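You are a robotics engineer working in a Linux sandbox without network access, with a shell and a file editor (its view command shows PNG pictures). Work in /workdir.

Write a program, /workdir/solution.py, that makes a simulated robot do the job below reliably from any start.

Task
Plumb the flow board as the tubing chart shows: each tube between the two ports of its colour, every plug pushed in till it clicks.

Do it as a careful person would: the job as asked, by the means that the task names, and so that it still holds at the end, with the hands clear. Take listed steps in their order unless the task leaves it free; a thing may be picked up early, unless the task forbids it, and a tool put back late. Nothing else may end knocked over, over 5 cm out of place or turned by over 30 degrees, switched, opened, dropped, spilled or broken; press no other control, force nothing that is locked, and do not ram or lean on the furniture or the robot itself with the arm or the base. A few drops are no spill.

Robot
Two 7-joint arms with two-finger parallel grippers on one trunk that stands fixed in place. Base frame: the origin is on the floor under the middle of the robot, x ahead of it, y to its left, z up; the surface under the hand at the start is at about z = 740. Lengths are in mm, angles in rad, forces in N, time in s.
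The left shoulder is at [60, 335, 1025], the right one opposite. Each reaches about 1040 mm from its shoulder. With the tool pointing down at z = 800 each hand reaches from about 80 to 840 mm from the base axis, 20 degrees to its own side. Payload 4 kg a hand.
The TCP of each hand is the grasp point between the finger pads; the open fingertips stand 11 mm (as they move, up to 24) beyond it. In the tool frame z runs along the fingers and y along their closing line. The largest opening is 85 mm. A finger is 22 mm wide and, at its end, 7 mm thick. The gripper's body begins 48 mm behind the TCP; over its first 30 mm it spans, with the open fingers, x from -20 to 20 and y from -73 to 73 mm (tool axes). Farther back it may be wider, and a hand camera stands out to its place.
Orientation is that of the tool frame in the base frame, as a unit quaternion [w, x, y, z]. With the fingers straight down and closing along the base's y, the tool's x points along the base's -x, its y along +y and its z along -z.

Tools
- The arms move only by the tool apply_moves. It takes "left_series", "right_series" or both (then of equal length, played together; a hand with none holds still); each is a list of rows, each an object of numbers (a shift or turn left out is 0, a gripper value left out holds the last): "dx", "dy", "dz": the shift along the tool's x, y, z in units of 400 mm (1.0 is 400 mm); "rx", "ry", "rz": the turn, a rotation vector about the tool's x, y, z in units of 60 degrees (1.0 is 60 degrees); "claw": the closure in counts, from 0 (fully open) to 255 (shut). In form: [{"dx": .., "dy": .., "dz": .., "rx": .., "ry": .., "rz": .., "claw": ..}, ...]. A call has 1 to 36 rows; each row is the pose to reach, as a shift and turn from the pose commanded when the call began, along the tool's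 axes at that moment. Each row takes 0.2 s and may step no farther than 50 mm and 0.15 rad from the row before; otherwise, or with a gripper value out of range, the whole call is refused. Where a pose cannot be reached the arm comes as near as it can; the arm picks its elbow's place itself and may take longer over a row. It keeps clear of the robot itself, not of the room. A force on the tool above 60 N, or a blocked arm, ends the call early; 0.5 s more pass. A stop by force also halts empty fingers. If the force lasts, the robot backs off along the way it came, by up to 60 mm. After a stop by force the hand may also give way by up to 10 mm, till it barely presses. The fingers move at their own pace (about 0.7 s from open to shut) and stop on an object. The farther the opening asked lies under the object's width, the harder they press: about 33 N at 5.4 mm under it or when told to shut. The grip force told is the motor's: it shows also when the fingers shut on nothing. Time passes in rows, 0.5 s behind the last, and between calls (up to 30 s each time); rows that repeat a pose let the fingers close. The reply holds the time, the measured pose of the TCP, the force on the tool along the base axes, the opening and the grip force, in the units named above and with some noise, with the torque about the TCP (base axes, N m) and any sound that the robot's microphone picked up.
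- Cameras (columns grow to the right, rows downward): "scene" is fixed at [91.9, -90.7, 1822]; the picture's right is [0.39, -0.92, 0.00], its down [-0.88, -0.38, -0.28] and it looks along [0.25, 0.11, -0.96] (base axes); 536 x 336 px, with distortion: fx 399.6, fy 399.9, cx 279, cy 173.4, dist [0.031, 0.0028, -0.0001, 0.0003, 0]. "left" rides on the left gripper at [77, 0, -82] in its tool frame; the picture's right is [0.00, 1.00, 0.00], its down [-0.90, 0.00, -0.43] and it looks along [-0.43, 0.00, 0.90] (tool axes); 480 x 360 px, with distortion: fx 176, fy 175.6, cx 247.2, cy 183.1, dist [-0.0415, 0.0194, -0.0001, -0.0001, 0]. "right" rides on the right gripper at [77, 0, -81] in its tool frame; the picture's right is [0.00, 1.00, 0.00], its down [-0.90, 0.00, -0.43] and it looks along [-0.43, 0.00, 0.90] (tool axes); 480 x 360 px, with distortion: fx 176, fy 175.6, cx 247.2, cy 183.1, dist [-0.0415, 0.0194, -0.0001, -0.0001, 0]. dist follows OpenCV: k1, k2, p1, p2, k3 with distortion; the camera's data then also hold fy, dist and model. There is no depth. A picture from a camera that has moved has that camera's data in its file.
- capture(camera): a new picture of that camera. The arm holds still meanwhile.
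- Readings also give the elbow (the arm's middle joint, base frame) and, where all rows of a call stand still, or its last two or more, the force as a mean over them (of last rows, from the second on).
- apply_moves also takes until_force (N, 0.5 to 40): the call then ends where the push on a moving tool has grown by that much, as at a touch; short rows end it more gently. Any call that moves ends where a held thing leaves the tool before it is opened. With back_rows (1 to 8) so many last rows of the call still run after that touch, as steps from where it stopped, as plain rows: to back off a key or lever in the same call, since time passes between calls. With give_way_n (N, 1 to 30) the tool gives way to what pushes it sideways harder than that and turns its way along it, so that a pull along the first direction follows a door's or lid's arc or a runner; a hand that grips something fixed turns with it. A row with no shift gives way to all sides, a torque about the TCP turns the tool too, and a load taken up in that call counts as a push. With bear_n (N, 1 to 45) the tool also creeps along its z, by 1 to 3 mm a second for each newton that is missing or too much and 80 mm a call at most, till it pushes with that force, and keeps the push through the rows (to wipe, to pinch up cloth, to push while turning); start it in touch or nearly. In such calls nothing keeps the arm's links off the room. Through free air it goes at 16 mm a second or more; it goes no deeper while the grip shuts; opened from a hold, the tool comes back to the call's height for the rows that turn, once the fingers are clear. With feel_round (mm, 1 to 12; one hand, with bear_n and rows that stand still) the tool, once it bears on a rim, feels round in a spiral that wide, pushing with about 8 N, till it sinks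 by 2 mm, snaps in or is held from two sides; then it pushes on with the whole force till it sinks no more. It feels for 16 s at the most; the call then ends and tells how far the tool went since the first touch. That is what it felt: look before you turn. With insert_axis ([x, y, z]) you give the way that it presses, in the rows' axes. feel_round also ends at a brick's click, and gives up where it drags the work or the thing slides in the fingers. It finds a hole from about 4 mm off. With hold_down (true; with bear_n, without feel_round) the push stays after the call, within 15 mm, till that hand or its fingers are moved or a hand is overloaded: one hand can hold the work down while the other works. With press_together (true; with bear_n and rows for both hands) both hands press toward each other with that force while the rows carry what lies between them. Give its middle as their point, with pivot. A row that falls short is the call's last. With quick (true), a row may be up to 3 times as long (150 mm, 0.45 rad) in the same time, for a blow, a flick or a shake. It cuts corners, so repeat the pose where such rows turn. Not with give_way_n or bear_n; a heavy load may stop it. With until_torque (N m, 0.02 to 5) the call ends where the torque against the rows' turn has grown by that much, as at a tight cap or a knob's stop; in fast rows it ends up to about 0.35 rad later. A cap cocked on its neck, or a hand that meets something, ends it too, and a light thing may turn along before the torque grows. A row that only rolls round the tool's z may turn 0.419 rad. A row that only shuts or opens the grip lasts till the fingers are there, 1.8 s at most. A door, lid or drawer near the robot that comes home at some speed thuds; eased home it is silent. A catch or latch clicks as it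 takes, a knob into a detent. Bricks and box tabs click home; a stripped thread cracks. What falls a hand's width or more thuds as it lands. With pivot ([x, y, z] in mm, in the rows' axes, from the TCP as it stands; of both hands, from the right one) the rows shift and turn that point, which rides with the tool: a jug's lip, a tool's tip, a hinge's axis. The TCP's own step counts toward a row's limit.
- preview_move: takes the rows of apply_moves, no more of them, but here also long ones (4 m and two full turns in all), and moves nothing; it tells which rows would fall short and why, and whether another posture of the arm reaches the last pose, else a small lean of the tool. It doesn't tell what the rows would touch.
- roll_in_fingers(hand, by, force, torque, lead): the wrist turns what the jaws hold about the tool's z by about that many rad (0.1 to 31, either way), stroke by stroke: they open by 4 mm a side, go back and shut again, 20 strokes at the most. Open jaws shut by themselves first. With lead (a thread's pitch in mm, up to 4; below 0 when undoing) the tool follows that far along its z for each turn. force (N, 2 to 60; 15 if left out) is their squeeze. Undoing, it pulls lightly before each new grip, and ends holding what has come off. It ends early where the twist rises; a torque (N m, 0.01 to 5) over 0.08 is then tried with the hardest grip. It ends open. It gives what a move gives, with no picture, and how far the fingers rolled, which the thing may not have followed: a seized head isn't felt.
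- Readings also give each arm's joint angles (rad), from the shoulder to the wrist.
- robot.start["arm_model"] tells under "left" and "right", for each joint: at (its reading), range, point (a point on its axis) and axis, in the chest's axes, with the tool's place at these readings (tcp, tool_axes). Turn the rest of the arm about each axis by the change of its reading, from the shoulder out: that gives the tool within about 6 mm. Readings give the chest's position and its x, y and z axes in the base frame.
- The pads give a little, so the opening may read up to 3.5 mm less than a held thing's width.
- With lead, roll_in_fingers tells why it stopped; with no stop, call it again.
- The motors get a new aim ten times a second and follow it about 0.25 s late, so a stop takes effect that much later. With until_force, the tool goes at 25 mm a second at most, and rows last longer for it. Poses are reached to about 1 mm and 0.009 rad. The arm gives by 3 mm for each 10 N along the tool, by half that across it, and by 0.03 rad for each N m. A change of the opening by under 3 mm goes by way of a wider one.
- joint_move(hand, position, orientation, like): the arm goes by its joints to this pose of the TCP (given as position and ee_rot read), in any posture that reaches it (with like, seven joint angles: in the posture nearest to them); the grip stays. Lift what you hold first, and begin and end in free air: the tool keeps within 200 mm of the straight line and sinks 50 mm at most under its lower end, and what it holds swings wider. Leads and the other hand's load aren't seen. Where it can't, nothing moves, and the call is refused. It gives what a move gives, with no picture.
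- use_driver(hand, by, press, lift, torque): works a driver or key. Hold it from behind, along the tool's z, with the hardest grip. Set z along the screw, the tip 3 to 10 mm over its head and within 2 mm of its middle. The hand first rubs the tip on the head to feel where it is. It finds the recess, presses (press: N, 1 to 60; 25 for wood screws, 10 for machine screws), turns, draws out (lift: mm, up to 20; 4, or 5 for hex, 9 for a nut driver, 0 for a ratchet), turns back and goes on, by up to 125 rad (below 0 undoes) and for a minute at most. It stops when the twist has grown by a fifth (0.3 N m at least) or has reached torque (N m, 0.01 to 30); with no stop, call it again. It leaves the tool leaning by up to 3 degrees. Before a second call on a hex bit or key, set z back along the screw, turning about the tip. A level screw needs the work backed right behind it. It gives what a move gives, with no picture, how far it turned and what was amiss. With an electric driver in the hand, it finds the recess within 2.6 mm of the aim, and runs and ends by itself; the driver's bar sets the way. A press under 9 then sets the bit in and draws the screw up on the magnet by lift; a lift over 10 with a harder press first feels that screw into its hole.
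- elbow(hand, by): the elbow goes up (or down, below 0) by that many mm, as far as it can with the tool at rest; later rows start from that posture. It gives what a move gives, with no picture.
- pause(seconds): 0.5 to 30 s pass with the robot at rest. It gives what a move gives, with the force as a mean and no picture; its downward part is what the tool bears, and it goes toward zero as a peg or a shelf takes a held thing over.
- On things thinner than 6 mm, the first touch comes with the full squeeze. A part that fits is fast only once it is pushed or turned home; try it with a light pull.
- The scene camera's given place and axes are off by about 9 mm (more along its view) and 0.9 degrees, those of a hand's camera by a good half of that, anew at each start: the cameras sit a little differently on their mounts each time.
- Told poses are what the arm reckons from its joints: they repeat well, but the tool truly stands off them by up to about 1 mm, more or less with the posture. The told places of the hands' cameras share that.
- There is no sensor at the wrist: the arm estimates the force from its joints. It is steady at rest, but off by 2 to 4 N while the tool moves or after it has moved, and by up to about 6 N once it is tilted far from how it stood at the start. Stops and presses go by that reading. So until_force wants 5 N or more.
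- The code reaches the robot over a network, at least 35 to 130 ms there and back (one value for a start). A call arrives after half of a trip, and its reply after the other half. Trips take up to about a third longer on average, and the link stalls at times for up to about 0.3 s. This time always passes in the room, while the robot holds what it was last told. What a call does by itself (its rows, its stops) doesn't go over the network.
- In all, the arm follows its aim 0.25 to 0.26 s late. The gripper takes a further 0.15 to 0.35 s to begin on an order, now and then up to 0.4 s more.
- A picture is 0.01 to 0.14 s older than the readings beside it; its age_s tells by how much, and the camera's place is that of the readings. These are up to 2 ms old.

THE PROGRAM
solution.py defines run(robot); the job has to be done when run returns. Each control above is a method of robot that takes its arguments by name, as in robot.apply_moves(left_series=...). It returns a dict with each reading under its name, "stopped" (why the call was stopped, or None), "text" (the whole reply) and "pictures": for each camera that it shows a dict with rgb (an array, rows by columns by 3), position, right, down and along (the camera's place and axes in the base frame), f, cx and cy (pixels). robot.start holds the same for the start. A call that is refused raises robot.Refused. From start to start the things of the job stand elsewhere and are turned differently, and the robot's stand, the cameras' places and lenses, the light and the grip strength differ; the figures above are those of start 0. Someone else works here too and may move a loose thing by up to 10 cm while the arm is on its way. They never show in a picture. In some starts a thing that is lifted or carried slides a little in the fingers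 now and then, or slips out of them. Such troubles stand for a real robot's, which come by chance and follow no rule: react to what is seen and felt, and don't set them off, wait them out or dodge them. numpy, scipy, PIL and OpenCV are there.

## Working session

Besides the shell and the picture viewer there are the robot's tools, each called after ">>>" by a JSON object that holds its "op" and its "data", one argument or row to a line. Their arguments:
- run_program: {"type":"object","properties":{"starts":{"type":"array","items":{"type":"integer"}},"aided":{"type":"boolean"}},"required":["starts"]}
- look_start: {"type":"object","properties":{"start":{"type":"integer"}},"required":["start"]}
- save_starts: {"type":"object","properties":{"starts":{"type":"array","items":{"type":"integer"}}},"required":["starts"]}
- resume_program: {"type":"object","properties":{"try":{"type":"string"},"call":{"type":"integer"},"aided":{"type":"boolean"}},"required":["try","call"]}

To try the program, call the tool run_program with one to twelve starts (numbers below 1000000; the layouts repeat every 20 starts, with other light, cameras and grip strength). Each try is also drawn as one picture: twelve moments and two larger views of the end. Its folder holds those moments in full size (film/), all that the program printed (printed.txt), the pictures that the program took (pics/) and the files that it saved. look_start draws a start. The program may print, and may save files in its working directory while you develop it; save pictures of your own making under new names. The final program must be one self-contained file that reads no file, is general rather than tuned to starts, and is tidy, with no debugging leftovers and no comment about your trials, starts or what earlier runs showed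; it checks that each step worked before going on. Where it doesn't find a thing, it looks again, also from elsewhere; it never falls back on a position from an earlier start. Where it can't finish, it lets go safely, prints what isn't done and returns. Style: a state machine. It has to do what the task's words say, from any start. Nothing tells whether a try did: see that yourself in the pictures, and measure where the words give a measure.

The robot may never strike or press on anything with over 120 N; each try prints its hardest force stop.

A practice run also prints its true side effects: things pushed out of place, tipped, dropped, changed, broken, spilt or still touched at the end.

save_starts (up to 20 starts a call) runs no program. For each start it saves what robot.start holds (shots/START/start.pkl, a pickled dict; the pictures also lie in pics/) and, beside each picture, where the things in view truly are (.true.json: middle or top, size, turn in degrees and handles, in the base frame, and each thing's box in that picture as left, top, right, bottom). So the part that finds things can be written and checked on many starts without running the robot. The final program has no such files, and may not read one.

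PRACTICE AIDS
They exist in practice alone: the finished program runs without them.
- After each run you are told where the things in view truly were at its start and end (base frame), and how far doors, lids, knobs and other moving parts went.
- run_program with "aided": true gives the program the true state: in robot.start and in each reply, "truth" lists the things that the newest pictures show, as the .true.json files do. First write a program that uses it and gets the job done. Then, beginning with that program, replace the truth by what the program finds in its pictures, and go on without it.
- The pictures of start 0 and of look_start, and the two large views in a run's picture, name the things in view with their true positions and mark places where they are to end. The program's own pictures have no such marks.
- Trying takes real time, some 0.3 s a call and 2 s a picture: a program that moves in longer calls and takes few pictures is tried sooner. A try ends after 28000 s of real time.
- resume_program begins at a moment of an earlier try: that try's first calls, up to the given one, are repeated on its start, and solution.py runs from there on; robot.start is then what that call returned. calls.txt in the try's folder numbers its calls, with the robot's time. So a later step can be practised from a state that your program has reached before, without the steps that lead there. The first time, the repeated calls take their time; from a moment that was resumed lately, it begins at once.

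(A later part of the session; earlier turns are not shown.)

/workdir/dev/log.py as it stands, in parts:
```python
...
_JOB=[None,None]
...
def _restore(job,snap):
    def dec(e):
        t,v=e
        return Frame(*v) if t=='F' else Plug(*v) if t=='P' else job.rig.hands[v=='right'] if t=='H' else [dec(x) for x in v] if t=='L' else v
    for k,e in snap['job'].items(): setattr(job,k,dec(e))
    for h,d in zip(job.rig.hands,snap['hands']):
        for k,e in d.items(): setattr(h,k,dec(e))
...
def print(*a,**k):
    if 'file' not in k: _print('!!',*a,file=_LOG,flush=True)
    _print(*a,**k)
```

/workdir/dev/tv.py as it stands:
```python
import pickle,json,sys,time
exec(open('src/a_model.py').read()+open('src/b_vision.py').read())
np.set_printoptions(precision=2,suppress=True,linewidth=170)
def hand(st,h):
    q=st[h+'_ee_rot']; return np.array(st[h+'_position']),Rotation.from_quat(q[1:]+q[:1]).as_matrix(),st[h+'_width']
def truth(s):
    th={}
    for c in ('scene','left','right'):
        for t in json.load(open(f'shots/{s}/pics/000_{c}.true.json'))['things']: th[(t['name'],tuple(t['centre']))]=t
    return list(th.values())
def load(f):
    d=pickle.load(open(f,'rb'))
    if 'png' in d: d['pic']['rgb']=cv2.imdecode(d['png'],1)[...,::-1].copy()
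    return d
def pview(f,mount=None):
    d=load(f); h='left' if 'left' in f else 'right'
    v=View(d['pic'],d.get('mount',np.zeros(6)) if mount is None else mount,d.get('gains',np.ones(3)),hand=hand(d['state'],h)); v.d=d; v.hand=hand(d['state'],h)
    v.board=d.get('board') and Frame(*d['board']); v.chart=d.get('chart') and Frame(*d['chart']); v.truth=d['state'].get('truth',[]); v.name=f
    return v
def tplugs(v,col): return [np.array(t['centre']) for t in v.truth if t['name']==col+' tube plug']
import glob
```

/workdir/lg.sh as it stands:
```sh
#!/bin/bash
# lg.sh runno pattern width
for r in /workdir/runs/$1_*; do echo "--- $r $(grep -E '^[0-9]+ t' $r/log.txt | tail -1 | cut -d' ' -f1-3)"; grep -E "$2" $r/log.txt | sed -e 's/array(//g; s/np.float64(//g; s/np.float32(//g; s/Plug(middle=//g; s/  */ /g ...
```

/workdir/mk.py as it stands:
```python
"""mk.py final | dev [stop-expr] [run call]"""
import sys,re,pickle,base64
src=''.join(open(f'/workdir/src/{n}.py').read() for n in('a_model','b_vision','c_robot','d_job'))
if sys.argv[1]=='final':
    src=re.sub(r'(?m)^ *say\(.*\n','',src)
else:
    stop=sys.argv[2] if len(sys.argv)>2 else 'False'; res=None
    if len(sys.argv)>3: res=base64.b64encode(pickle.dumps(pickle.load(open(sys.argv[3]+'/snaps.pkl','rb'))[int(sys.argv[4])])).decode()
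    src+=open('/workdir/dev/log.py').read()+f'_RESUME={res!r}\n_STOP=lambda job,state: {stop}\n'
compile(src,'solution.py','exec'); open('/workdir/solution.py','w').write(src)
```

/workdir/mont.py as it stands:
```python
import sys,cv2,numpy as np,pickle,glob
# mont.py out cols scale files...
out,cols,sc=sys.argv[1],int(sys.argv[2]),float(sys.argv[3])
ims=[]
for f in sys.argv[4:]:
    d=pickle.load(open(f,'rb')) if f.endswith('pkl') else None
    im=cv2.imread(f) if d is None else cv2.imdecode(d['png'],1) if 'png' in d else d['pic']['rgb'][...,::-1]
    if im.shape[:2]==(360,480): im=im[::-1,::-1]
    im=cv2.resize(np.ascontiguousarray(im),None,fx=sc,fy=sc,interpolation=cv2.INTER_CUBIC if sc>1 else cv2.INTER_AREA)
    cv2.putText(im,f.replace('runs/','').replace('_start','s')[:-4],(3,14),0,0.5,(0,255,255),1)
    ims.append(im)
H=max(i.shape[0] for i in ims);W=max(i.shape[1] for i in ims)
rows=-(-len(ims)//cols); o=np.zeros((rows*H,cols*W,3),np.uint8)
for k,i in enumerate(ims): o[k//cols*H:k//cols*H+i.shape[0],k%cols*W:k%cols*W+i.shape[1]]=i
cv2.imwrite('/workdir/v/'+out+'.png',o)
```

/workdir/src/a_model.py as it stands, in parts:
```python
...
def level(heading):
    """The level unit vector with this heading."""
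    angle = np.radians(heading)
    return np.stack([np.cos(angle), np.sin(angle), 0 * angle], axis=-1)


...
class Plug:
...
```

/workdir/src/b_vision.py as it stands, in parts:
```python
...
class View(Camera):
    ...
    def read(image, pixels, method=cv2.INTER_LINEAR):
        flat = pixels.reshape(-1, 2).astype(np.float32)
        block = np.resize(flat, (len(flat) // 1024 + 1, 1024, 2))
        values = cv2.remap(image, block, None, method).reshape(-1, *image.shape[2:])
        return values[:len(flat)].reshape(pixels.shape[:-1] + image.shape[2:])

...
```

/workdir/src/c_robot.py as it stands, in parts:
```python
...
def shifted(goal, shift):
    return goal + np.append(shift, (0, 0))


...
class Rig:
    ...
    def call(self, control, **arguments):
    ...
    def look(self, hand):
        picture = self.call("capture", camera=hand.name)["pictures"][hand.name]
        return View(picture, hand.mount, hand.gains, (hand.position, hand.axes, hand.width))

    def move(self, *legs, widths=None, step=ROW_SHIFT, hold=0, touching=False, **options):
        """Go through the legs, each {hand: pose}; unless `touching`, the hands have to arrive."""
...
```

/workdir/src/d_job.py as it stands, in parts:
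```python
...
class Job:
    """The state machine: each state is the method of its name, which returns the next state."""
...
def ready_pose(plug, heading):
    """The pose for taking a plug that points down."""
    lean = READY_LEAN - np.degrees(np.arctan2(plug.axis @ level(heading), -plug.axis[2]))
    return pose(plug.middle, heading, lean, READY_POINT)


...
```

>>> {"op": "run_program", "data": {
  "starts": [3,14,16,12],
  "aided": true
}}

```text
start 3: the program ran to its end; ended at 115 s after 67 calls; force stops 0; side effects: flow blue tube a is still touched; flow blue tube is still touched; picture: runs/010_start3/film.png
truly, at the start (base frame, mm): red tube middle [410.0, -332.0, 743.0]; red tube plug middle [312.0, -330.0, 747.0], turned 107.0 degrees; red tube plug middle [333.0, -392.0, 747.0], turned 106.0 degrees; yellow tube middle [472.0, -330.0, 743.0]; yellow tube plug middle [486.0, -173.0, 747.0], turned -8.0 degrees; yellow tube plug middle [456.0, -488.0, 747.0], turned -4.0 degrees; blue tube middle [452.0, -465.0, 746.0]; blue tube plug middle [400.0, -421.0, 747.0], turned 89.0 degrees; blue tube plug middle [401.0, -487.0, 747.0], turned 88.0 degrees; green tube middle [447.0, 288.0, 743.0]; green tube plug middle [364.0, 340.0, 747.0], turned 76.0 degrees; green tube plug middle [350.0, 275.0, 747.0], turned 76.0 degrees; black tube middle [443.0, 189.0, 743.0]; black tube plug middle [346.0, 198.0, 747.0], turned 102.0 degrees; black tube plug middle [362.0, 134.0, 747.0], turned 103.0 degrees; flow board middle [335.0, -108.0, 762.0], turned -95.0 degrees
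truly, at the end (base frame, mm): red tube middle [410.0, -332.0, 743.0]; red tube plug middle [312.0, -330.0, 747.0], turned 107.0 degrees; red tube plug middle [333.0, -392.0, 747.0], turned 106.0 degrees; yellow tube middle [475.0, -331.0, 743.0]; yellow tube plug middle [489.0, -174.0, 747.0], turned -5.0 degrees; yellow tube plug middle [470.0, -489.0, 747.0], turned 0.0 degrees; blue tube middle [375.0, -133.0, 1089.0]; blue tube plug middle [403.0, -169.0, 1203.0], turned -133.0 degrees; green tube middle [447.0, 288.0, 743.0]; green tube plug middle [364.0, 340.0, 747.0], turned 76.0 degrees; green tube plug middle [350.0, 275.0, 747.0], turned 76.0 degrees; black tube middle [443.0, 189.0, 743.0]; black tube plug middle [346.0, 198.0, 747.0], turned 102.0 degrees; black tube plug middle [362.0, 134.0, 747.0], turned 103.0 degrees; flow board middle [335.0, -108.0, 762.0], turned -95.0 degrees; tubing chart middle [640.0, -125.0, 873.0], turned -80.0 degrees
catch (blue): the right hand shut to 0.0 mm, not on a plug

start 14: the program ran to its end; ended at 94 s after 55 calls; force stops 0; side effects: the physics blew up; flow blue tube is still touched; pressed on the robot itself with the arm or base; pressed on wally+ with the arm or base; pressed on bench with the arm or base; pressed on keyboard with the arm or base; picture: runs/010_start14/film.png
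truly, at the start (base frame, mm): red tube middle [329.0, -314.0, 742.0]; red tube plug middle [243.0, -271.0, 747.0], turned 83.0 degrees; red tube plug middle [235.0, -336.0, 747.0], turned 83.0 degrees; yellow tube middle [498.0, -268.0, 743.0]; yellow tube plug middle [491.0, -110.0, 747.0], turned -3.0 degrees; yellow tube plug middle [504.0, -426.0, 747.0], turned -89.0 degrees; blue tube middle [491.0, -329.0, 744.0]; blue tube plug middle [397.0, -304.0, 747.0], turned -92.0 degrees; blue tube plug middle [402.0, -370.0, 747.0], turned -72.0 degrees; green tube middle [425.0, 362.0, 743.0]; green tube plug middle [328.0, 365.0, 747.0], turned 106.0 degrees; green tube plug middle [348.0, 302.0, 747.0], turned 106.0 degrees; black tube middle [400.0, 224.0, 743.0]; black tube plug middle [306.0, 249.0, 747.0], turned 93.0 degrees; black tube plug middle [311.0, 183.0, 747.0], turned 93.0 degrees; tubing chart middle [646.0, -66.0, 873.0], turned -92.0 degrees
swap (blue): the plug slipped out of the left hand

start 16: the program ran to its end; ended at 95 s after 53 calls; force stops 0; side effects: flow blue tube b is still touched; picture: runs/010_start16/film.png
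truly, at the start (base frame, mm): red tube middle [517.0, -343.0, 743.0]; red tube plug middle [420.0, -350.0, 747.0], turned 111.0 degrees; red tube plug middle [446.0, -410.0, 747.0], turned 111.0 degrees; yellow tube middle [620.0, -378.0, 743.0]; yellow tube plug middle [593.0, -223.0, 747.0], turned 7.0 degrees; yellow tube plug middle [648.0, -534.0, 747.0], turned -173.0 degrees; blue tube middle [481.0, -487.0, 743.0]; blue tube plug middle [383.0, -482.0, 747.0], turned 105.0 degrees; blue tube plug middle [402.0, -546.0, 747.0], turned 105.0 degrees; green tube middle [508.0, 294.0, 743.0]; green tube plug middle [411.0, 284.0, 747.0], turned 113.0 degrees; green tube plug middle [439.0, 224.0, 747.0], turned 113.0 degrees; black tube middle [444.0, 95.0, 743.0]; black tube plug middle [387.0, 174.0, 747.0], turned 52.0 degrees; black tube plug middle [350.0, 120.0, 747.0], turned 57.0 degrees; flow board middle [455.0, -110.0, 763.0], turned -93.0 degrees
truly, at the end (base frame, mm): red tube middle [517.0, -343.0, 743.0]; red tube plug middle [420.0, -350.0, 747.0], turned 111.0 degrees; red tube plug middle [446.0, -410.0, 747.0], turned 111.0 degrees; yellow tube middle [620.0, -378.0, 743.0]; yellow tube plug middle [593.0, -223.0, 747.0], turned 7.0 degrees; yellow tube plug middle [648.0, -534.0, 747.0], turned -173.0 degrees; blue tube middle [485.0, -126.0, 1090.0]; blue tube plug middle [501.0, -118.0, 922.0], turned 37.0 degrees; blue tube plug middle [425.0, -143.0, 1206.0], turned -152.0 degrees; green tube middle [508.0, 294.0, 743.0]; green tube plug middle [411.0, 284.0, 747.0], turned 113.0 degrees; green tube plug middle [439.0, 224.0, 747.0], turned 113.0 degrees; black tube middle [444.0, 95.0, 743.0]; black tube plug middle [387.0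, 174.0, 747.0], turned 52.0 degrees; black tube plug middle [350.0, 120.0, 747.0], turned 57.0 degrees; flow board middle [455.0, -110.0, 763.0], turned -93.0 degrees
catch (blue): the left hand shut to 0.0 mm, not on a plug

start 12: the program ran to its end; ended at 188 s after 111 calls; force stops 0; side effects: flow yellow tube a is still touched; picture: runs/010_start12/film.png
truly, at the start (base frame, mm): red tube middle [535.0, -188.0, 743.0]; red tube plug middle [437.0, -179.0, 747.0], turned 103.0 degrees; red tube plug middle [454.0, -243.0, 747.0], turned 103.0 degrees; yellow tube middle [579.0, -250.0, 743.0]; yellow tube plug middle [627.0, -100.0, 747.0], turned -21.0 degrees; yellow tube plug middle [531.0, -401.0, 747.0], turned 156.0 degrees; blue tube middle [636.0, -306.0, 745.0]; blue tube plug middle [550.0, -267.0, 747.0], turned 84.0 degrees; blue tube plug middle [541.0, -321.0, 748.0], turned 169.0 degrees; green tube middle [640.0, 383.0, 743.0]; green tube plug middle [572.0, 453.0, 747.0], turned 62.0 degrees; green tube plug middle [543.0, 394.0, 747.0], turned 62.0 degrees; black tube middle [520.0, 263.0, 743.0]; black tube plug middle [448.0, 330.0, 747.0], turned 64.0 degrees; black tube plug middle [422.0, 269.0, 747.0], turned 65.0 degrees; flow board middle [479.0, 36.0, 762.0], turned -87.0 degrees
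truly, at the end (base frame, mm): red tube middle [535.0, -188.0, 743.0]; red tube plug middle [437.0, -179.0, 747.0], turned 103.0 degrees; red tube plug middle [454.0, -243.0, 747.0], turned 103.0 degrees; yellow tube middle [512.0, 31.0, 1102.0]; yellow tube plug middle [543.0, 66.0, 1245.0], turned -126.0 degrees; yellow tube plug middle [508.0, 10.0, 946.0], turned -133.0 degrees; blue tube middle [518.0, 55.0, 803.0]; blue tube plug middle [445.0, 65.0, 795.0], turned 26.0 degrees; blue tube plug middle [540.0, 19.0, 796.0], turned -91.0 degrees; green tube middle [640.0, 383.0, 743.0]; green tube plug middle [572.0, 453.0, 747.0], turned 62.0 degrees; green tube plug middle [543.0, 394.0, 747.0], turned 62.0 degrees; black tube middle [520.0, 263.0, 743.0]; black tube plug middle [448.0, 330.0, 747.0], turned 64.0 degrees; black tube plug middle [422.0, 269.0, 747.0], turned 65.0 degrees; flow board middle [479.0, 36.0, 762.0], turned -87.0 degrees
catch (yellow): the left hand shut to 0.0 mm, not on a plug
```

```bash
cd /workdir; ./lg.sh 010 '!!|==|tried|felt|pushed|hanging'
```

```text
--- /workdir/runs/010_start12 111 t187.6 r224
== FIND_BOARD None after call 0
== CALIBRATE None after call 3
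== READ_CHART None after call 29
== CHOOSE_TUBE None after call 32
== PICK_UP blue after call 32
== CATCH blue after call 43
 # hanging [489.18, 38.82, 925.09]), axis=[-0.1 , 0.1 , -0.99]), score=0.92)) [508.04 36.58 950.22]
== SWAP blue after call 54
== CATCH blue after call 57
 # hanging [520.33, 17.35, 928.51]), axis=[ 0.32, 0.48, -0.81]), score=0.75)) [508.04 36.58 950.22]
== PLUG_IN blue after call 68
 # tried [ 0.09 -0.16 -2.19]
 # felt [-0. -0.29 -9.78]
 # pushed [-0. -0.29 -9.78] snap
== PLUG_IN blue after call 79
 # tried [ 1.11 0.52 -1.62]
 # felt [ 1.04 0.38 -7.29]
 # pushed [ 1.04 0.38 -7.29] snap
== CHOOSE_TUBE blue after call 90
== PICK_UP yellow after call 90
== CATCH yellow after call 101
 # hanging [537.96, 25.06, 924.98]), axis=[ 0.25, -0.1 , -0.96]), score=0.66)) [508.04 36.58 950.22]
!! catch (yellow): the left hand shut to 0.0 mm, not on a plug
--- /workdir/runs/010_start14 55 t93.6 r86
== FIND_BOARD None after call 0
== CALIBRATE None after call 3
== READ_CHART None after call 29
== CHOOSE_TUBE None after call 32
== PICK_UP blue after call 32
== CATCH blue after call 43
 # hanging [389.91, -71.9 , 922.32]), axis=[ 0.02, 0.02, -1. ]), score=0.79)) [390.46 -62.24 949.79]
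== SWAP blue after call 54
!! swap (blue): the plug slipped out of the left hand
--- /workdir/runs/010_start16 53 t94.5 r81
== FIND_BOARD None after call 0
== CALIBRATE None after call 3
== READ_CHART None after call 29
== CHOOSE_TUBE None after call 32
== PICK_UP blue after call 32
== CATCH blue after call 43
 # hanging [441.62, -60.95, 932.54]), axis=[-0.26, 0.06, -0.96]), score=0.51)) [ 485.26 -110.49 950.56]
!! catch (blue): the left hand shut to 0.0 mm, not on a plug
--- /workdir/runs/010_start3 67 t115.0 r121
== FIND_BOARD None after call 0
== CALIBRATE None after call 3
== READ_CHART None after call 29
== CHOOSE_TUBE None after call 32
== PICK_UP blue after call 32
== CATCH blue after call 43
 # hanging [ 360.84, -146.9 , 943.8 ]), axis=[ 0.01, 0.02, -1. ]), score=0.85)) [ 363.84 -110.94 950.25]
== SWAP blue after call 54
== CATCH blue after call 57
 # hanging [ 369.76, -140.87, 942.47]), axis=[ 0.54, 0.07, -0.84]), score=0.62)) [ 363.84 -110.94 950.25]
!! catch (blue): the right hand shut to 0.0 mm, not on a plug
```

```bash
cd /workdir; sed -n '/== PICK_UP/,$p' runs/010_start14/log.txt | cut -c1-330; python mont.py a 4 1 runs/010_start14/c0{47,49,51,54}*.pkl runs/010_start16/c0{47,49,51}*.pkl runs/010_start16/c039*.pkl runs/010_start3/c0{61,63,65,54}*.pkl runs/010_start12/c{105,107,109,081}*.pkl
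```

```text
== PICK_UP blue after call 32
33 t61.2 r42 moves | L [360.8, 228.4, 1070.1] h0 l0 F[0, 0, 0] w85.0 g0 q[0.7, 0.0, 0.4, 1.8, -0.0, 1.4, -0.3] | R [360.9, -351.6, 1070.5] h0 l0 F[1, 0, 0] w85.0 g0 q[0.3, -0.0, 0.4, 1.8, 0.0, 1.4, 0.1]  
34 t61.2 r43 capture c034_left
35 t61.2 r43 capture c035_right
   # sighted Plug(middle=array([ 398.09, -302.86,  746.79]), axis=array([-1.  , -0.05,  0.  ]), score=np.float64(0.817578671695551)) 1.057578671695551 16 0.0
   # sighted Plug(middle=array([ 402.92, -369.54,  746.79]), axis=array([-1.  , -0.07,  0.  ]), score=np.float64(0.803637751322205)) 1.043637751322205 16 0.0
   # sighted Plug(middle=array([ 432.41, -302.51,  746.79]), axis=array([ 1.  , -0.04,  0.  ]), score=np.float64(0.2790684719244494)) 0.5190684719244494 16 0.0
   # sighted Plug(middle=array([ 551.01, -318.27,  746.79]), axis=array([0.17, 0.99, 0.  ]), score=np.float64(0.2789992144612658)) -0.06563180104810118 0 0.22315507
   # sighted Plug(middle=array([ 546.85, -342.34,  746.79]), axis=array([-0.16, -0.99,  0.  ]), score=np.float64(0.2739179701107057)) 0.30391797011070565 2 0.0
36 t63.6 r45 moves | R [399.0, -302.6, 895.6] h38 l0 F[0, 0, 1] w60.5 g0 q[0.3, 0.3, 0.3, 2.1, -0.1, 0.8, 0.7]  
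37 t63.6 r46 capture c037_right
   # near [Plug(middle=array([ 397.69, -303.29,  746.79]), axis=array([-1.  , -0.07,  0.  ]), score=np.float64(0.8844293126728177)), Plug(middle=array([ 403.73, -368.73,  746.79]), axis=array([-0.99, -0.1 ,  0.  ]), score=np.float64(0.8676445429312611)), Plug(middle=array([ 484.57, -359.76,  746.79]), axis=array([0.99, 0.12, 0. 
38 t65.7 r47 moves | R [400.3, -302.8, 820.8] h4 l-0 F[0, 0, 1] w60.5 g0 q[0.3, 0.5, 0.3, 2.2, -0.3, 0.5, 0.3]  
39 t65.7 r48 capture c039_right
   # near [Plug(middle=array([ 396.43, -303.68,  746.79]), axis=array([-1. , -0.1,  0. ]), score=np.float64(0.8993705889632586))]
   # fit Plug(middle=array([ 396.92, -303.58,  745.03]), axis=array([-0.99, -0.04,  0.16]), score=np.float64(0.8936792968613048)) Plug(middle=array([ 396.56, -303.47,  745.62]), axis=array([-1.  , -0.07, -0.02]), score=np.float64(0.9456521739130435))
40 t67.2 r48 moves | R [397.9, -303.6, 811.7] h4 l-0 F[1, 0, 2] w30.4 g0 q[0.3, 0.5, 0.3, 2.2, -0.3, 0.5, 0.3]  
41 t69.6 r50 moves | R [398.4, -303.4, 764.8] h4 l0 F[0, 0, 1] w30.0 g0 q[0.3, 0.6, 0.2, 2.2, -0.4, 0.4, 0.4] {'until_force': 10} 
42 t71.0 r51 moves | R [398.5, -303.4, 764.9] h4 l0 F[0, 0, 1] w13.7 g36 q[0.3, 0.6, 0.2, 2.2, -0.4, 0.4, 0.4]  
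43 t74.1 r55 moves | R [466.6, -299.2, 1087.1] h4 l0 F[1, -1, -1] w13.7 g36 q[0.4, 0.2, 0.4, 1.5, -0.1, 1.5, 0.1]  
== CATCH blue after call 43
44 t77.7 r60 moves | R [329.7, -111.3, 1220.9] h40 l-30 F[0, -2, 1] w13.7 g36 q[0.5, -0.3, -0.1, 1.7, -0.1, 1.2, 0.1]  
45 t80.0 r63 moves | L [432.2, -3.4, 983.3] h55 l30 F[1, 2, 0] w85.0 g0 q[0.6, 0.6, 0.3, 1.5, -0.7, 1.4, -1.1]  
46 t83.6 r66 pause {'seconds': 3.0} 
47 t83.6 r66 capture c047_left
48 t85.8 r69 moves | L [372.1, 6.5, 984.0] h105 l30 F[0, 0, 1] w85.0 g0 q[0.9, 0.2, 0.4, 2.1, -0.8, 0.7, -1.8]  
49 t85.8 r70 capture c049_left
   # hanging Plug(middle=array([389.91, -71.9 , 922.32]), axis=array([ 0.02,  0.02, -1.  ]), score=np.float64(0.7929811213186344)) [390.46 -62.24 949.79]
   # sharp Plug(middle=array([388.84, -73.11, 921.31]), axis=array([ 0.01,  0.02, -1.  ]), score=np.float64(0.6521739130434783))
50 t88.1 r73 moves | L [389.2, -65.9, 940.0] h80 l29 F[0, 2, 1] w45.2 g0 q[0.8, 0.5, 0.3, 1.8, -0.8, 0.9, -1.4]  
51 t88.1 r74 capture c051_left
   # sharp Plug(middle=array([388.73, -73.26, 921.46]), axis=array([-0.01,  0.01, -1.  ]), score=np.float64(0.6014492753623188))
52 t89.7 r77 moves | L [390.2, -66.3, 941.3] h80 l30 F[-1, 1, 1] w24.6 g0 q[0.8, 0.5, 0.3, 1.8, -0.8, 0.9, -1.4]  
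53 t90.8 r79 moves | L [390.4, -66.2, 940.9] h80 l30 F[0, 1, 1] w13.3 g36 q[0.8, 0.5, 0.3, 1.8, -0.8, 0.9, -1.4]  
   # held Plug(middle=array([ 3.59, -0.  , 20.77]), axis=array([ 0.5 , -0.  ,  0.87]), score=0.0)
54 t90.8 r80 capture c054_left
== SWAP blue after call 54
55 t93.6 r86 moves | L [-2004.3, -1564.3, 1942.5] h96 l-180 F[-6418, 656, -752] w75.7 g5 q[0.1, 0.1, 0.0, 0.1, -0.0, 0.2, -0.2] | R [-1432.7, -1587.2, 1938.5] h96 l-176 F[-6105, 700, 930] w76.8 g13 q[0.1, -0.0, 0.0, 0.3, -0.0, 0.1, 0.1]  ['stopped in row 1: the simulation cannot go on; the commanded pose is now the measured one'
!! swap (blue): the plug slipped out of the left hand
```

View /workdir/v/a.png

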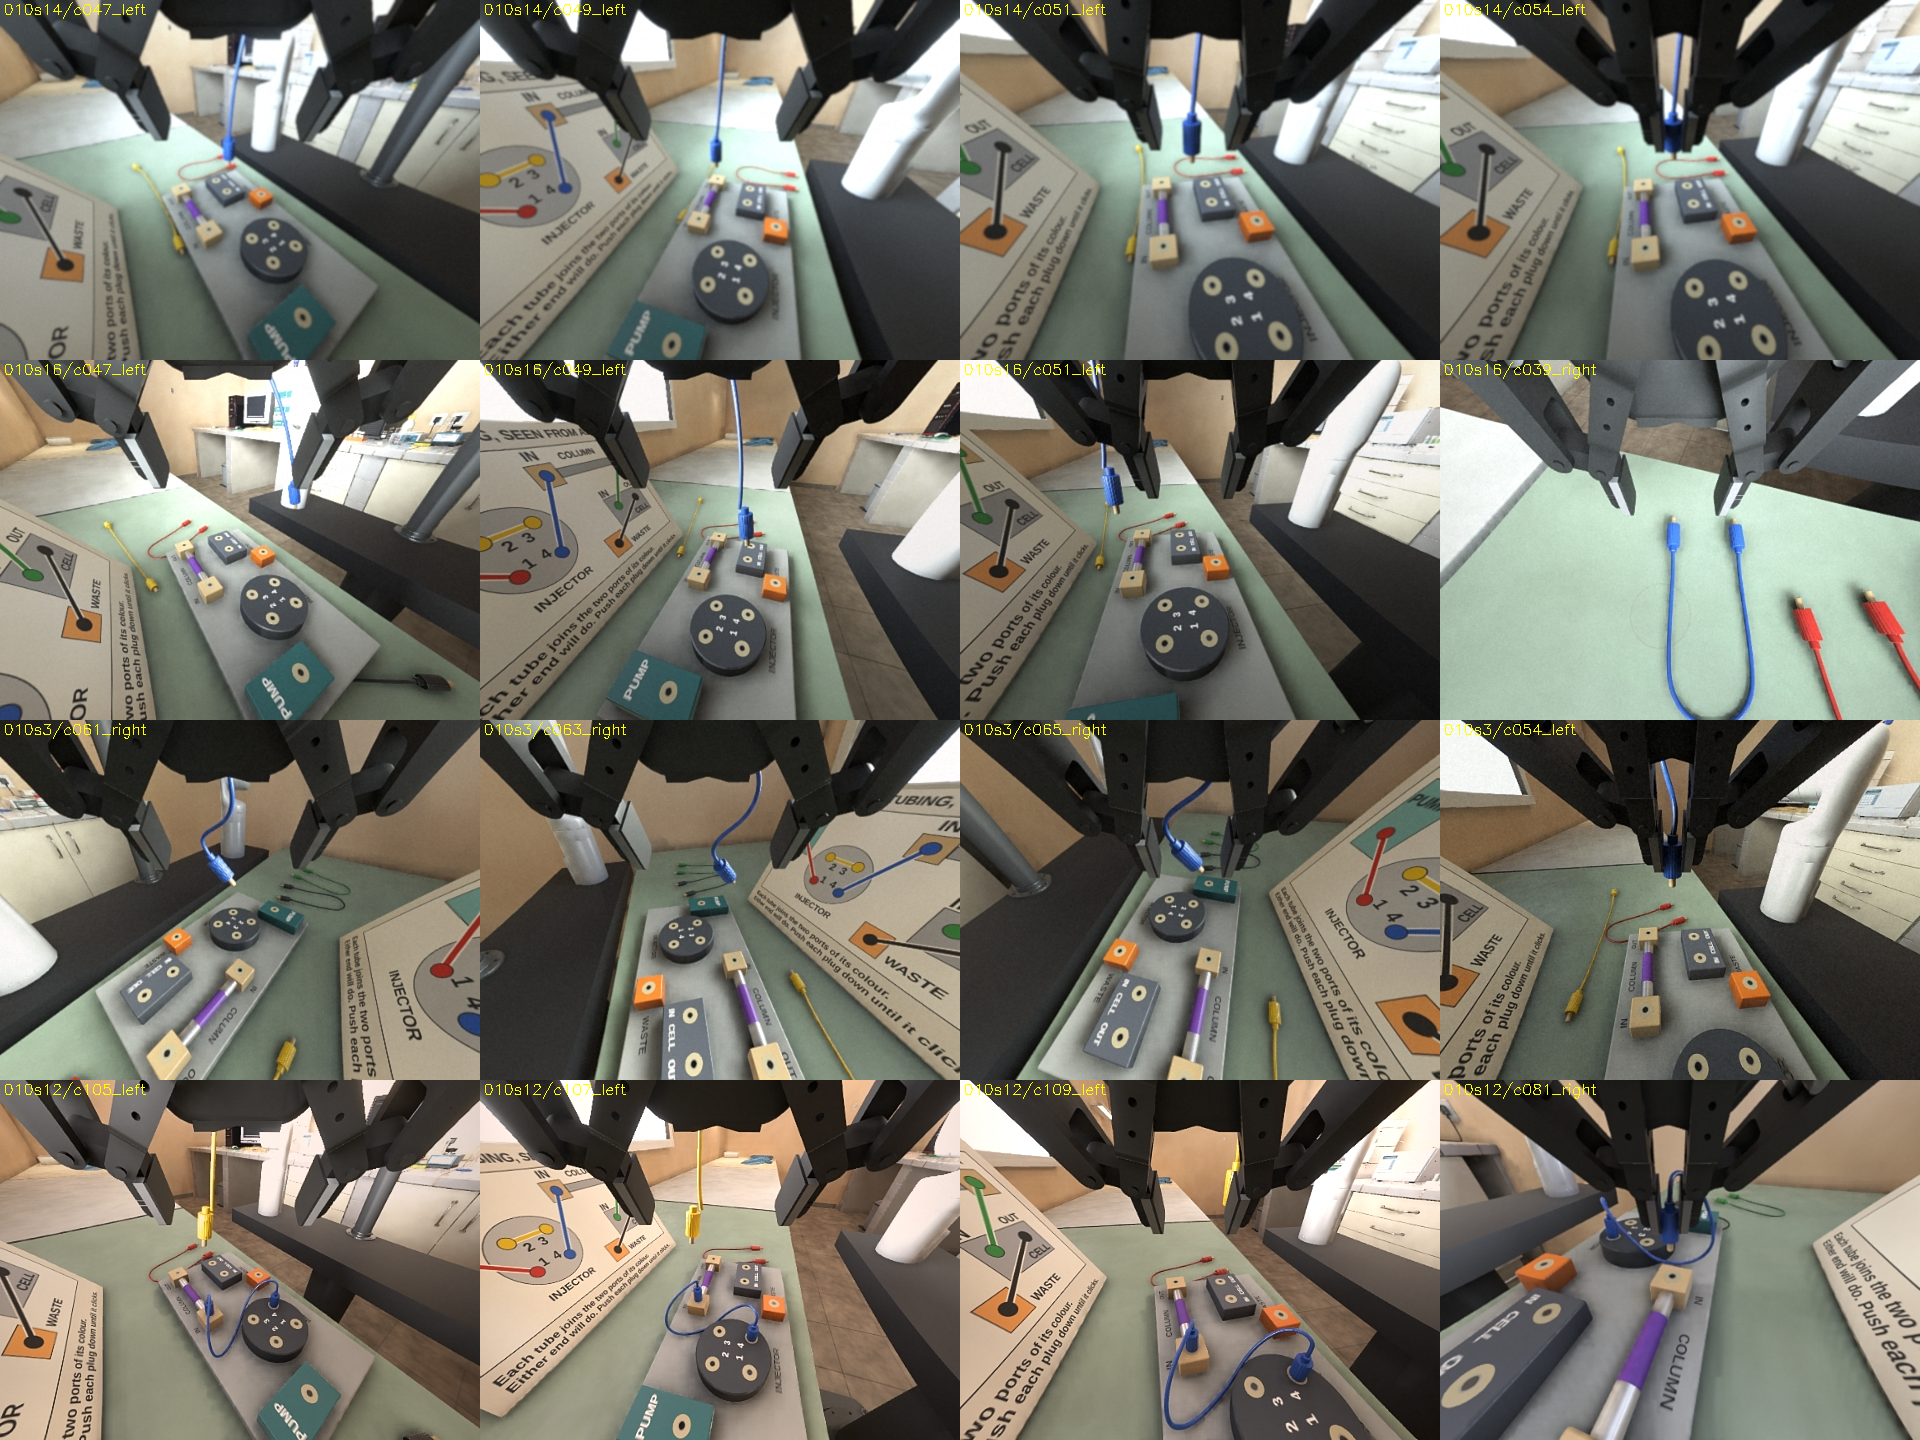

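```bash
cd /workdir; grep -E "^55 " runs/010_start14/log.txt | cut -c230-1500; for r in 3 12 14 16; do python - <<E
exec(open('dev/tv.py').read())
for f in sorted(glob.glob('runs/010_start$r/c*.pkl')):
    d=pickle.load(open(f,'rb'))
    if d['step']=='CATCH': print(f,d['state']['time'],[(t['centre'],t['yaw'],t['tilt']) for t in d['state']['truth'] if t['name']==d['colour']+' tube plug'])
E
done
cat > solution.py <<'E'
def run(robot):
    cam='left' if robot.start.get('left_position',[0,0,2000])[2]<1100 else 'right'
    import time
    for k in range(4):
        for i in range(7):
            r=robot.capture(camera=cam)
            print(r.get('time'),[(t['centre'],t['yaw'],t['tilt']) for t in r['truth'] if t['name']=='blue tube plug' and t['centre'][2]<1100])
        print(robot.pause(seconds=6)['time'])
E
```

```text
1, 0.1]  ['stopped in row 1: the simulation cannot go on; the commanded pose is now the measured one']
runs/010_start3/c047_left.pkl 84.4 [([361.0, -148.0, 943.0], 14.0, 5), ([307.0, -153.0, 1204.0], -142.0, 60)]
runs/010_start3/c049_left.pkl 86.7 [([361.0, -148.0, 943.0], 14.0, 5), ([307.0, -153.0, 1204.0], -142.0, 60)]
runs/010_start3/c051_left.pkl 89.1 [([361.0, -148.0, 943.0], 14.0, 5), ([307.0, -153.0, 1204.0], -142.0, 60)]
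runs/010_start3/c054_left.pkl 91.6 [([360.0, -148.0, 943.0], 14.0, 4), ([307.0, -153.0, 1204.0], -142.0, 60)]
runs/010_start3/c061_right.pkl 108.0 [([403.0, -169.0, 1204.0], -133.0, 61), ([371.0, -137.0, 944.0], -99.0, 38)]
runs/010_start3/c063_right.pkl 110.2 [([403.0, -169.0, 1203.0], -133.0, 61), ([370.0, -140.0, 944.0], -97.0, 38)]
runs/010_start3/c065_right.pkl 112.7 [([403.0, -169.0, 1203.0], -133.0, 61), ([367.0, -126.0, 943.0], -89.0, 36)]
runs/010_start12/c047_left.pkl 83.5 [([490.0, 37.0, 924.0], 39.0, 5), ([455.0, -7.0, 1206.0], -114.0, 53)]
runs/010_start12/c049_left.pkl 85.7 [([490.0, 37.0, 924.0], 39.0, 5), ([455.0, -7.0, 1206.0], -114.0, 53)]
runs/010_start12/c051_left.pkl 88.0 [([490.0, 37.0, 924.0], 39.0, 5), ([455.0, -8.0, 1206.0], -114.0, 53)]
runs/010_start12/c054_left.pkl 90.4 [([490.0, 38.0, 924.0], 37.0, 1), ([455.0, -7.0, 1206.0], -114.0, 53)]
runs/010_start12/c061_right.pkl 106.5 [([567.0, -2.0, 1205.0], -95.0, 59), ([521.0, 17.0, 929.0], -118.0, 34)]
runs/010_start12/c063_right.pkl 108.7 [([566.0, -2.0, 1204.0], -95.0, 59), ([521.0, 17.0, 929.0], -118.0, 34)]
runs/010_start12/c065_right.pkl 111.2 [([567.0, -2.0, 1204.0], -95.0, 59), ([521.0, 17.0, 929.0], -118.0, 34)]
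runs/010_start12/c068_right.pkl 113.9 [([567.0, -2.0, 1205.0], -95.0, 59), ([521.0, 19.0, 927.0], -104.0, 29)]
runs/010_start12/c105_left.pkl 180.1 [([543.0, 66.0, 1244.0], -126.0, 120), ([542.0, 47.0, 944.0], -133.0, 9)]
runs/010_start12/c107_left.pkl 182.3 [([543.0, 66.0, 1244.0], -126.0, 120), ([515.0, 61.0, 944.0], -135.0, 6)]
runs/010_start12/c109_left.pkl 184.9 [([543.0, 66.0, 1244.0], -126.0, 120), ([508.0, 10.0, 946.0], -133.0, 6)]
runs/010_start14/c047_left.pkl 83.6 [([336.0, -107.0, 1205.0], -138.0, 60), ([389.0, -72.0, 920.0], 24.0, 4)]
runs/010_start14/c049_left.pkl 85.8 [([336.0, -107.0, 1205.0], -138.0, 60), ([389.0, -72.0, 920.0], 24.0, 4)]
runs/010_start14/c051_left.pkl 88.1 [([336.0, -107.0, 1205.0], -138.0, 60), ([387.0, -82.0, 919.0], 33.0, 1)]
runs/010_start14/c054_left.pkl 90.8 [([336.0, -107.0, 1205.0], -138.0, 60), ([386.0, -88.0, 919.0], 25.0, 5)]
runs/010_start16/c047_left.pkl 87.1 [([410.0, -81.0, 928.0], 51.0, 18), ([425.0, -143.0, 1206.0], -152.0, 60)]
runs/010_start16/c049_left.pkl 89.5 [([447.0, -77.0, 924.0], 46.0, 11), ([425.0, -143.0, 1206.0], -152.0, 60)]
runs/010_start16/c051_left.pkl 92.0 [([507.0, -103.0, 924.0], 38.0, 4), ([425.0, -143.0, 1206.0], -152.0, 60)]
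```

>>> {"op": "resume_program", "data": {
  "try": "runs/010_start16",
  "call": 45,
  "aided": true
}}

```text
start 16: the program ran to its end; ended at 114 s after 32 calls; force stops 0; side effects: flow blue tube b is still touched; picture: runs/011_start16/film.png
truly, at the start (base frame, mm): red tube middle [517.0, -343.0, 743.0]; red tube plug middle [420.0, -350.0, 747.0], turned 111.0 degrees; red tube plug middle [446.0, -410.0, 747.0], turned 111.0 degrees; yellow tube middle [620.0, -378.0, 743.0]; yellow tube plug middle [593.0, -223.0, 747.0], turned 7.0 degrees; yellow tube plug middle [648.0, -534.0, 747.0], turned -173.0 degrees; blue tube middle [481.0, -487.0, 743.0]; blue tube plug middle [383.0, -482.0, 747.0], turned 105.0 degrees; blue tube plug middle [402.0, -546.0, 747.0], turned 105.0 degrees; green tube middle [508.0, 294.0, 743.0]; green tube plug middle [411.0, 284.0, 747.0], turned 113.0 degrees; green tube plug middle [439.0, 224.0, 747.0], turned 113.0 degrees; black tube middle [444.0, 95.0, 743.0]; black tube plug middle [387.0, 174.0, 747.0], turned 52.0 degrees; black tube plug middle [350.0, 120.0, 747.0], turned 57.0 degrees; flow board middle [455.0, -110.0, 763.0], turned -93.0 degrees
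truly, at the end (base frame, mm): red tube middle [517.0, -343.0, 743.0]; red tube plug middle [420.0, -350.0, 747.0], turned 111.0 degrees; red tube plug middle [446.0, -410.0, 747.0], turned 111.0 degrees; yellow tube middle [620.0, -378.0, 743.0]; yellow tube plug middle [593.0, -223.0, 747.0], turned 7.0 degrees; yellow tube plug middle [648.0, -534.0, 747.0], turned -173.0 degrees; blue tube middle [470.0, -121.0, 1088.0]; blue tube plug middle [463.0, -108.0, 920.0], turned 42.0 degrees; blue tube plug middle [425.0, -143.0, 1206.0], turned -152.0 degrees; green tube middle [508.0, 294.0, 743.0]; green tube plug middle [411.0, 284.0, 747.0], turned 113.0 degrees; green tube plug middle [439.0, 224.0, 747.0], turned 113.0 degrees; black tube middle [444.0, 95.0, 743.0]; black tube plug middle [387.0, 174.0, 747.0], turned 52.0 degrees; black tube plug middle [350.0, 120.0, 747.0], turned 57.0 degrees; flow board middle [455.0, -110.0, 763.0], turned -93.0 degrees
None [([483.0, -142.0, 920.0], 35.0, 7)]
None [([408.0, -127.0, 924.0], 46.0, 18)]
None [([379.0, -102.0, 934.0], 55.0, 25)]
None [([402.0, -82.0, 930.0], 53.0, 20)]
None [([460.0, -78.0, 922.0], 44.0, 8)]
None [([526.0, -96.0, 928.0], 37.0, 8)]
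None [([555.0, -121.0, 935.0], 32.0, 13)]
91.1
None [([483.0, -142.0, 920.0], 37.0, 7)]
None [([446.0, -128.0, 919.0], 42.0, 11)]
None [([428.0, -107.0, 922.0], 46.0, 14)]
None [([433.0, -86.0, 924.0], 47.0, 13)]
None [([457.0, -80.0, 923.0], 45.0, 9)]
None [([488.0, -93.0, 922.0], 41.0, 3)]
None [([505.0, -116.0, 922.0], 37.0, 3)]
98.7
None [([462.0, -123.0, 919.0], 41.0, 7)]
None [([446.0, -108.0, 920.0], 44.0, 10)]
None [([445.0, -96.0, 921.0], 45.0, 10)]
None [([448.0, -96.0, 921.0], 46.0, 10)]
None [([450.0, -98.0, 921.0], 44.0, 9)]
None [([451.0, -99.0, 921.0], 44.0, 9)]
None [([453.0, -100.0, 921.0], 44.0, 8)]
106.2
None [([463.0, -108.0, 920.0], 42.0, 6)]
None [([463.0, -108.0, 920.0], 42.0, 6)]
None [([463.0, -108.0, 920.0], 42.0, 6)]
None [([463.0, -108.0, 920.0], 42.0, 6)]
None [([463.0, -108.0, 920.0], 42.0, 6)]
None [([463.0, -108.0, 920.0], 42.0, 6)]
None [([463.0, -108.0, 920.0], 42.0, 6)]
113.8
```

>>> {"op": "resume_program", "data": {
  "try": "runs/010_start3",
  "call": 59,
  "aided": true
}}

```text
start 3: the program ran to its end; ended at 133 s after 32 calls; force stops 0; side effects: flow blue tube a is still touched; picture: runs/012_start3/film.png
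truly, at the start (base frame, mm): red tube middle [410.0, -332.0, 743.0]; red tube plug middle [312.0, -330.0, 747.0], turned 107.0 degrees; red tube plug middle [333.0, -392.0, 747.0], turned 106.0 degrees; yellow tube middle [472.0, -330.0, 743.0]; yellow tube plug middle [486.0, -173.0, 747.0], turned -8.0 degrees; yellow tube plug middle [456.0, -488.0, 747.0], turned -4.0 degrees; blue tube middle [452.0, -465.0, 746.0]; blue tube plug middle [400.0, -421.0, 747.0], turned 89.0 degrees; blue tube plug middle [401.0, -487.0, 747.0], turned 88.0 degrees; green tube middle [447.0, 288.0, 743.0]; green tube plug middle [364.0, 340.0, 747.0], turned 76.0 degrees; green tube plug middle [350.0, 275.0, 747.0], turned 76.0 degrees; black tube middle [443.0, 189.0, 743.0]; black tube plug middle [346.0, 198.0, 747.0], turned 102.0 degrees; black tube plug middle [362.0, 134.0, 747.0], turned 103.0 degrees; flow board middle [335.0, -108.0, 762.0], turned -95.0 degrees
truly, at the end (base frame, mm): red tube middle [410.0, -332.0, 743.0]; red tube plug middle [312.0, -330.0, 747.0], turned 107.0 degrees; red tube plug middle [333.0, -392.0, 747.0], turned 106.0 degrees; yellow tube middle [475.0, -331.0, 743.0]; yellow tube plug middle [489.0, -174.0, 747.0], turned -5.0 degrees; yellow tube plug middle [470.0, -489.0, 747.0], turned 0.0 degrees; blue tube middle [379.0, -147.0, 1089.0]; blue tube plug middle [403.0, -169.0, 1204.0], turned -133.0 degrees; blue tube plug middle [370.0, -140.0, 944.0], turned -98.0 degrees; green tube middle [447.0, 288.0, 743.0]; green tube plug middle [364.0, 340.0, 747.0], turned 76.0 degrees; green tube plug middle [350.0, 275.0, 747.0], turned 76.0 degrees; black tube middle [443.0, 189.0, 743.0]; black tube plug middle [346.0, 198.0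, 747.0], turned 102.0 degrees; black tube plug middle [362.0, 134.0, 747.0], turned 103.0 degrees; flow board middle [335.0, -108.0, 762.0], turned -95.0 degrees
None [([379.0, -99.0, 948.0], -110.0, 43)]
None [([378.0, -101.0, 948.0], -110.0, 42)]
None [([378.0, -104.0, 947.0], -109.0, 42)]
None [([377.0, -106.0, 947.0], -109.0, 42)]
None [([377.0, -108.0, 946.0], -108.0, 42)]
None [([377.0, -109.0, 946.0], -108.0, 41)]
None [([376.0, -111.0, 946.0], -107.0, 41)]
111.6
None [([370.0, -140.0, 944.0], -98.0, 38)]
None [([370.0, -140.0, 944.0], -98.0, 38)]
None [([370.0, -140.0, 944.0], -98.0, 38)]
None [([370.0, -140.0, 944.0], -98.0, 38)]
None [([370.0, -140.0, 944.0], -98.0, 38)]
None [([370.0, -140.0, 944.0], -98.0, 38)]
None [([370.0, -140.0, 944.0], -98.0, 38)]
118.8
None [([370.0, -140.0, 944.0], -98.0, 38)]
None [([370.0, -140.0, 944.0], -98.0, 38)]
None [([370.0, -140.0, 944.0], -98.0, 38)]
None [([370.0, -140.0, 944.0], -98.0, 38)]
None [([370.0, -140.0, 944.0], -98.0, 38)]
None [([370.0, -140.0, 944.0], -98.0, 38)]
None [([370.0, -140.0, 944.0], -98.0, 38)]
126.0
None [([370.0, -140.0, 944.0], -98.0, 38)]
None [([370.0, -140.0, 944.0], -98.0, 38)]
None [([370.0, -140.0, 944.0], -98.0, 38)]
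None [([370.0, -140.0, 944.0], -98.0, 38)]
None [([370.0, -140.0, 944.0], -98.0, 38)]
None [([370.0, -140.0, 944.0], -98.0, 38)]
None [([370.0, -140.0, 944.0], -98.0, 38)]
133.2
```

```bash
cd /workdir; cat > dev/x.py <<'E'
def X(robot):
    import base64
    job=Job(robot); _JOB[:]=job,'X'
    snap=_pk.loads(base64.b64decode(_RESUME)); _restore(job,snap)
    job.rig.call('pause',seconds=0.5)
    return job,job.rig,*job.hands
def tp(tag,col='blue'):
    print(tag,_ST['time'],[(t['centre'],t['yaw'],t['tilt']) for t in _ST['truth'] if t['name']==col+' tube plug'])
E
cat > dev/x1.py <<'E'
def run(robot):
    job,rig,L,R=X(robot)
    goal=ready_pose(Plug(np.array([388.84,-73.11,921.31]),np.array([0.01,0.02,-1.])),80)
    for d in (40,30,20,12,6,0,0,20,40):
        rig.move({L:shifted(goal,d*level(80))},widths={L:45},hold=3); rig.look(L); tp(d)
        if d in(40,0): rig.look(R); rig.call('capture',camera='scene')
E
python mk.py dev False runs/010_start14 43; cat dev/x.py dev/x1.py >> solution.py
```

```text
(no output)
```

>>> {"op": "resume_program", "data": {
  "try": "runs/010_start14",
  "call": 49,
  "aided": true
}}

```text
start 14: the program ran to its end; ended at 101 s after 27 calls; force stops 0; side effects: flow blue tube a is still touched; picture: runs/013_start14/film.png
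truly, at the start (base frame, mm): red tube middle [329.0, -314.0, 742.0]; red tube plug middle [243.0, -271.0, 747.0], turned 83.0 degrees; red tube plug middle [235.0, -336.0, 747.0], turned 83.0 degrees; yellow tube middle [498.0, -268.0, 743.0]; yellow tube plug middle [491.0, -110.0, 747.0], turned -3.0 degrees; yellow tube plug middle [504.0, -426.0, 747.0], turned -89.0 degrees; blue tube middle [491.0, -329.0, 744.0]; blue tube plug middle [397.0, -304.0, 747.0], turned -92.0 degrees; blue tube plug middle [402.0, -370.0, 747.0], turned -72.0 degrees; green tube middle [425.0, 362.0, 743.0]; green tube plug middle [328.0, 365.0, 747.0], turned 106.0 degrees; green tube plug middle [348.0, 302.0, 747.0], turned 106.0 degrees; black tube middle [400.0, 224.0, 743.0]; black tube plug middle [306.0, 249.0, 747.0], turned 93.0 degrees; black tube plug middle [311.0, 183.0, 747.0], turned 93.0 degrees; tubing chart middle [646.0, -66.0, 873.0], turned -92.0 degrees
truly, at the end (base frame, mm): red tube middle [329.0, -314.0, 742.0]; red tube plug middle [243.0, -271.0, 747.0], turned 83.0 degrees; red tube plug middle [235.0, -336.0, 747.0], turned 83.0 degrees; yellow tube middle [461.0, -269.0, 745.0]; yellow tube plug middle [465.0, -111.0, 747.0], turned -3.0 degrees; yellow tube plug middle [476.0, -425.0, 747.0], turned 10.0 degrees; blue tube middle [374.0, -71.0, 1087.0]; blue tube plug middle [336.0, -107.0, 1205.0], turned -138.0 degrees; blue tube plug middle [383.0, -83.0, 919.0], turned 22.0 degrees; green tube middle [425.0, 362.0, 743.0]; green tube plug middle [328.0, 365.0, 747.0], turned 106.0 degrees; green tube plug middle [348.0, 302.0, 747.0], turned 106.0 degrees; black tube middle [400.0, 224.0, 743.0]; black tube plug middle [306.0, 249.0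, 747.0], turned 93.0 degrees; black tube plug middle [311.0, 183.0, 747.0], turned 93.0 degrees; flow board middle [360.0, -62.0, 762.0], turned -91.0 degrees
40 88.8 [([336.0, -107.0, 1205.0], -138.0, 60), ([389.0, -72.0, 920.0], 24.0, 4)]
30 90.4 [([336.0, -107.0, 1205.0], -138.0, 60), ([389.0, -72.0, 920.0], 24.0, 4)]
20 91.9 [([336.0, -107.0, 1205.0], -138.0, 60), ([389.0, -72.0, 920.0], 24.0, 4)]
12 93.3 [([336.0, -107.0, 1205.0], -138.0, 60), ([387.0, -76.0, 920.0], 25.0, 4)]
6 94.7 [([336.0, -107.0, 1205.0], -138.0, 60), ([386.0, -82.0, 919.0], 25.0, 4)]
0 96.1 [([336.0, -107.0, 1205.0], -138.0, 60), ([385.0, -87.0, 919.0], 28.0, 4)]
0 97.7 [([336.0, -107.0, 1205.0], -138.0, 60), ([384.0, -90.0, 919.0], 27.0, 4)]
20 99.2 [([336.0, -107.0, 1205.0], -138.0, 60), ([384.0, -85.0, 919.0], 22.0, 6)]
40 100.7 [([336.0, -107.0, 1205.0], -138.0, 60), ([383.0, -83.0, 919.0], 22.0, 6)]
```

```bash
cd /workdir; ls runs/013_start14/*.pkl; python mont.py a 2 1.8 $(ls runs/013_start14/*right.pkl | head -2) $(ls runs/013_start14/*scene.pkl | head -2)
```

```text
runs/013_start14/c003_left.pkl
runs/013_start14/c004_right.pkl
runs/013_start14/c005_scene.pkl
runs/013_start14/c007_left.pkl
runs/013_start14/c009_left.pkl
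runs/013_start14/c011_left.pkl
runs/013_start14/c013_left.pkl
runs/013_start14/c015_left.pkl
runs/013_start14/c016_right.pkl
runs/013_start14/c017_scene.pkl
runs/013_start14/c019_left.pkl
runs/013_start14/c020_right.pkl
runs/013_start14/c021_scene.pkl
runs/013_start14/c023_left.pkl
runs/013_start14/c025_left.pkl
runs/013_start14/c026_right.pkl
runs/013_start14/c027_scene.pkl
```

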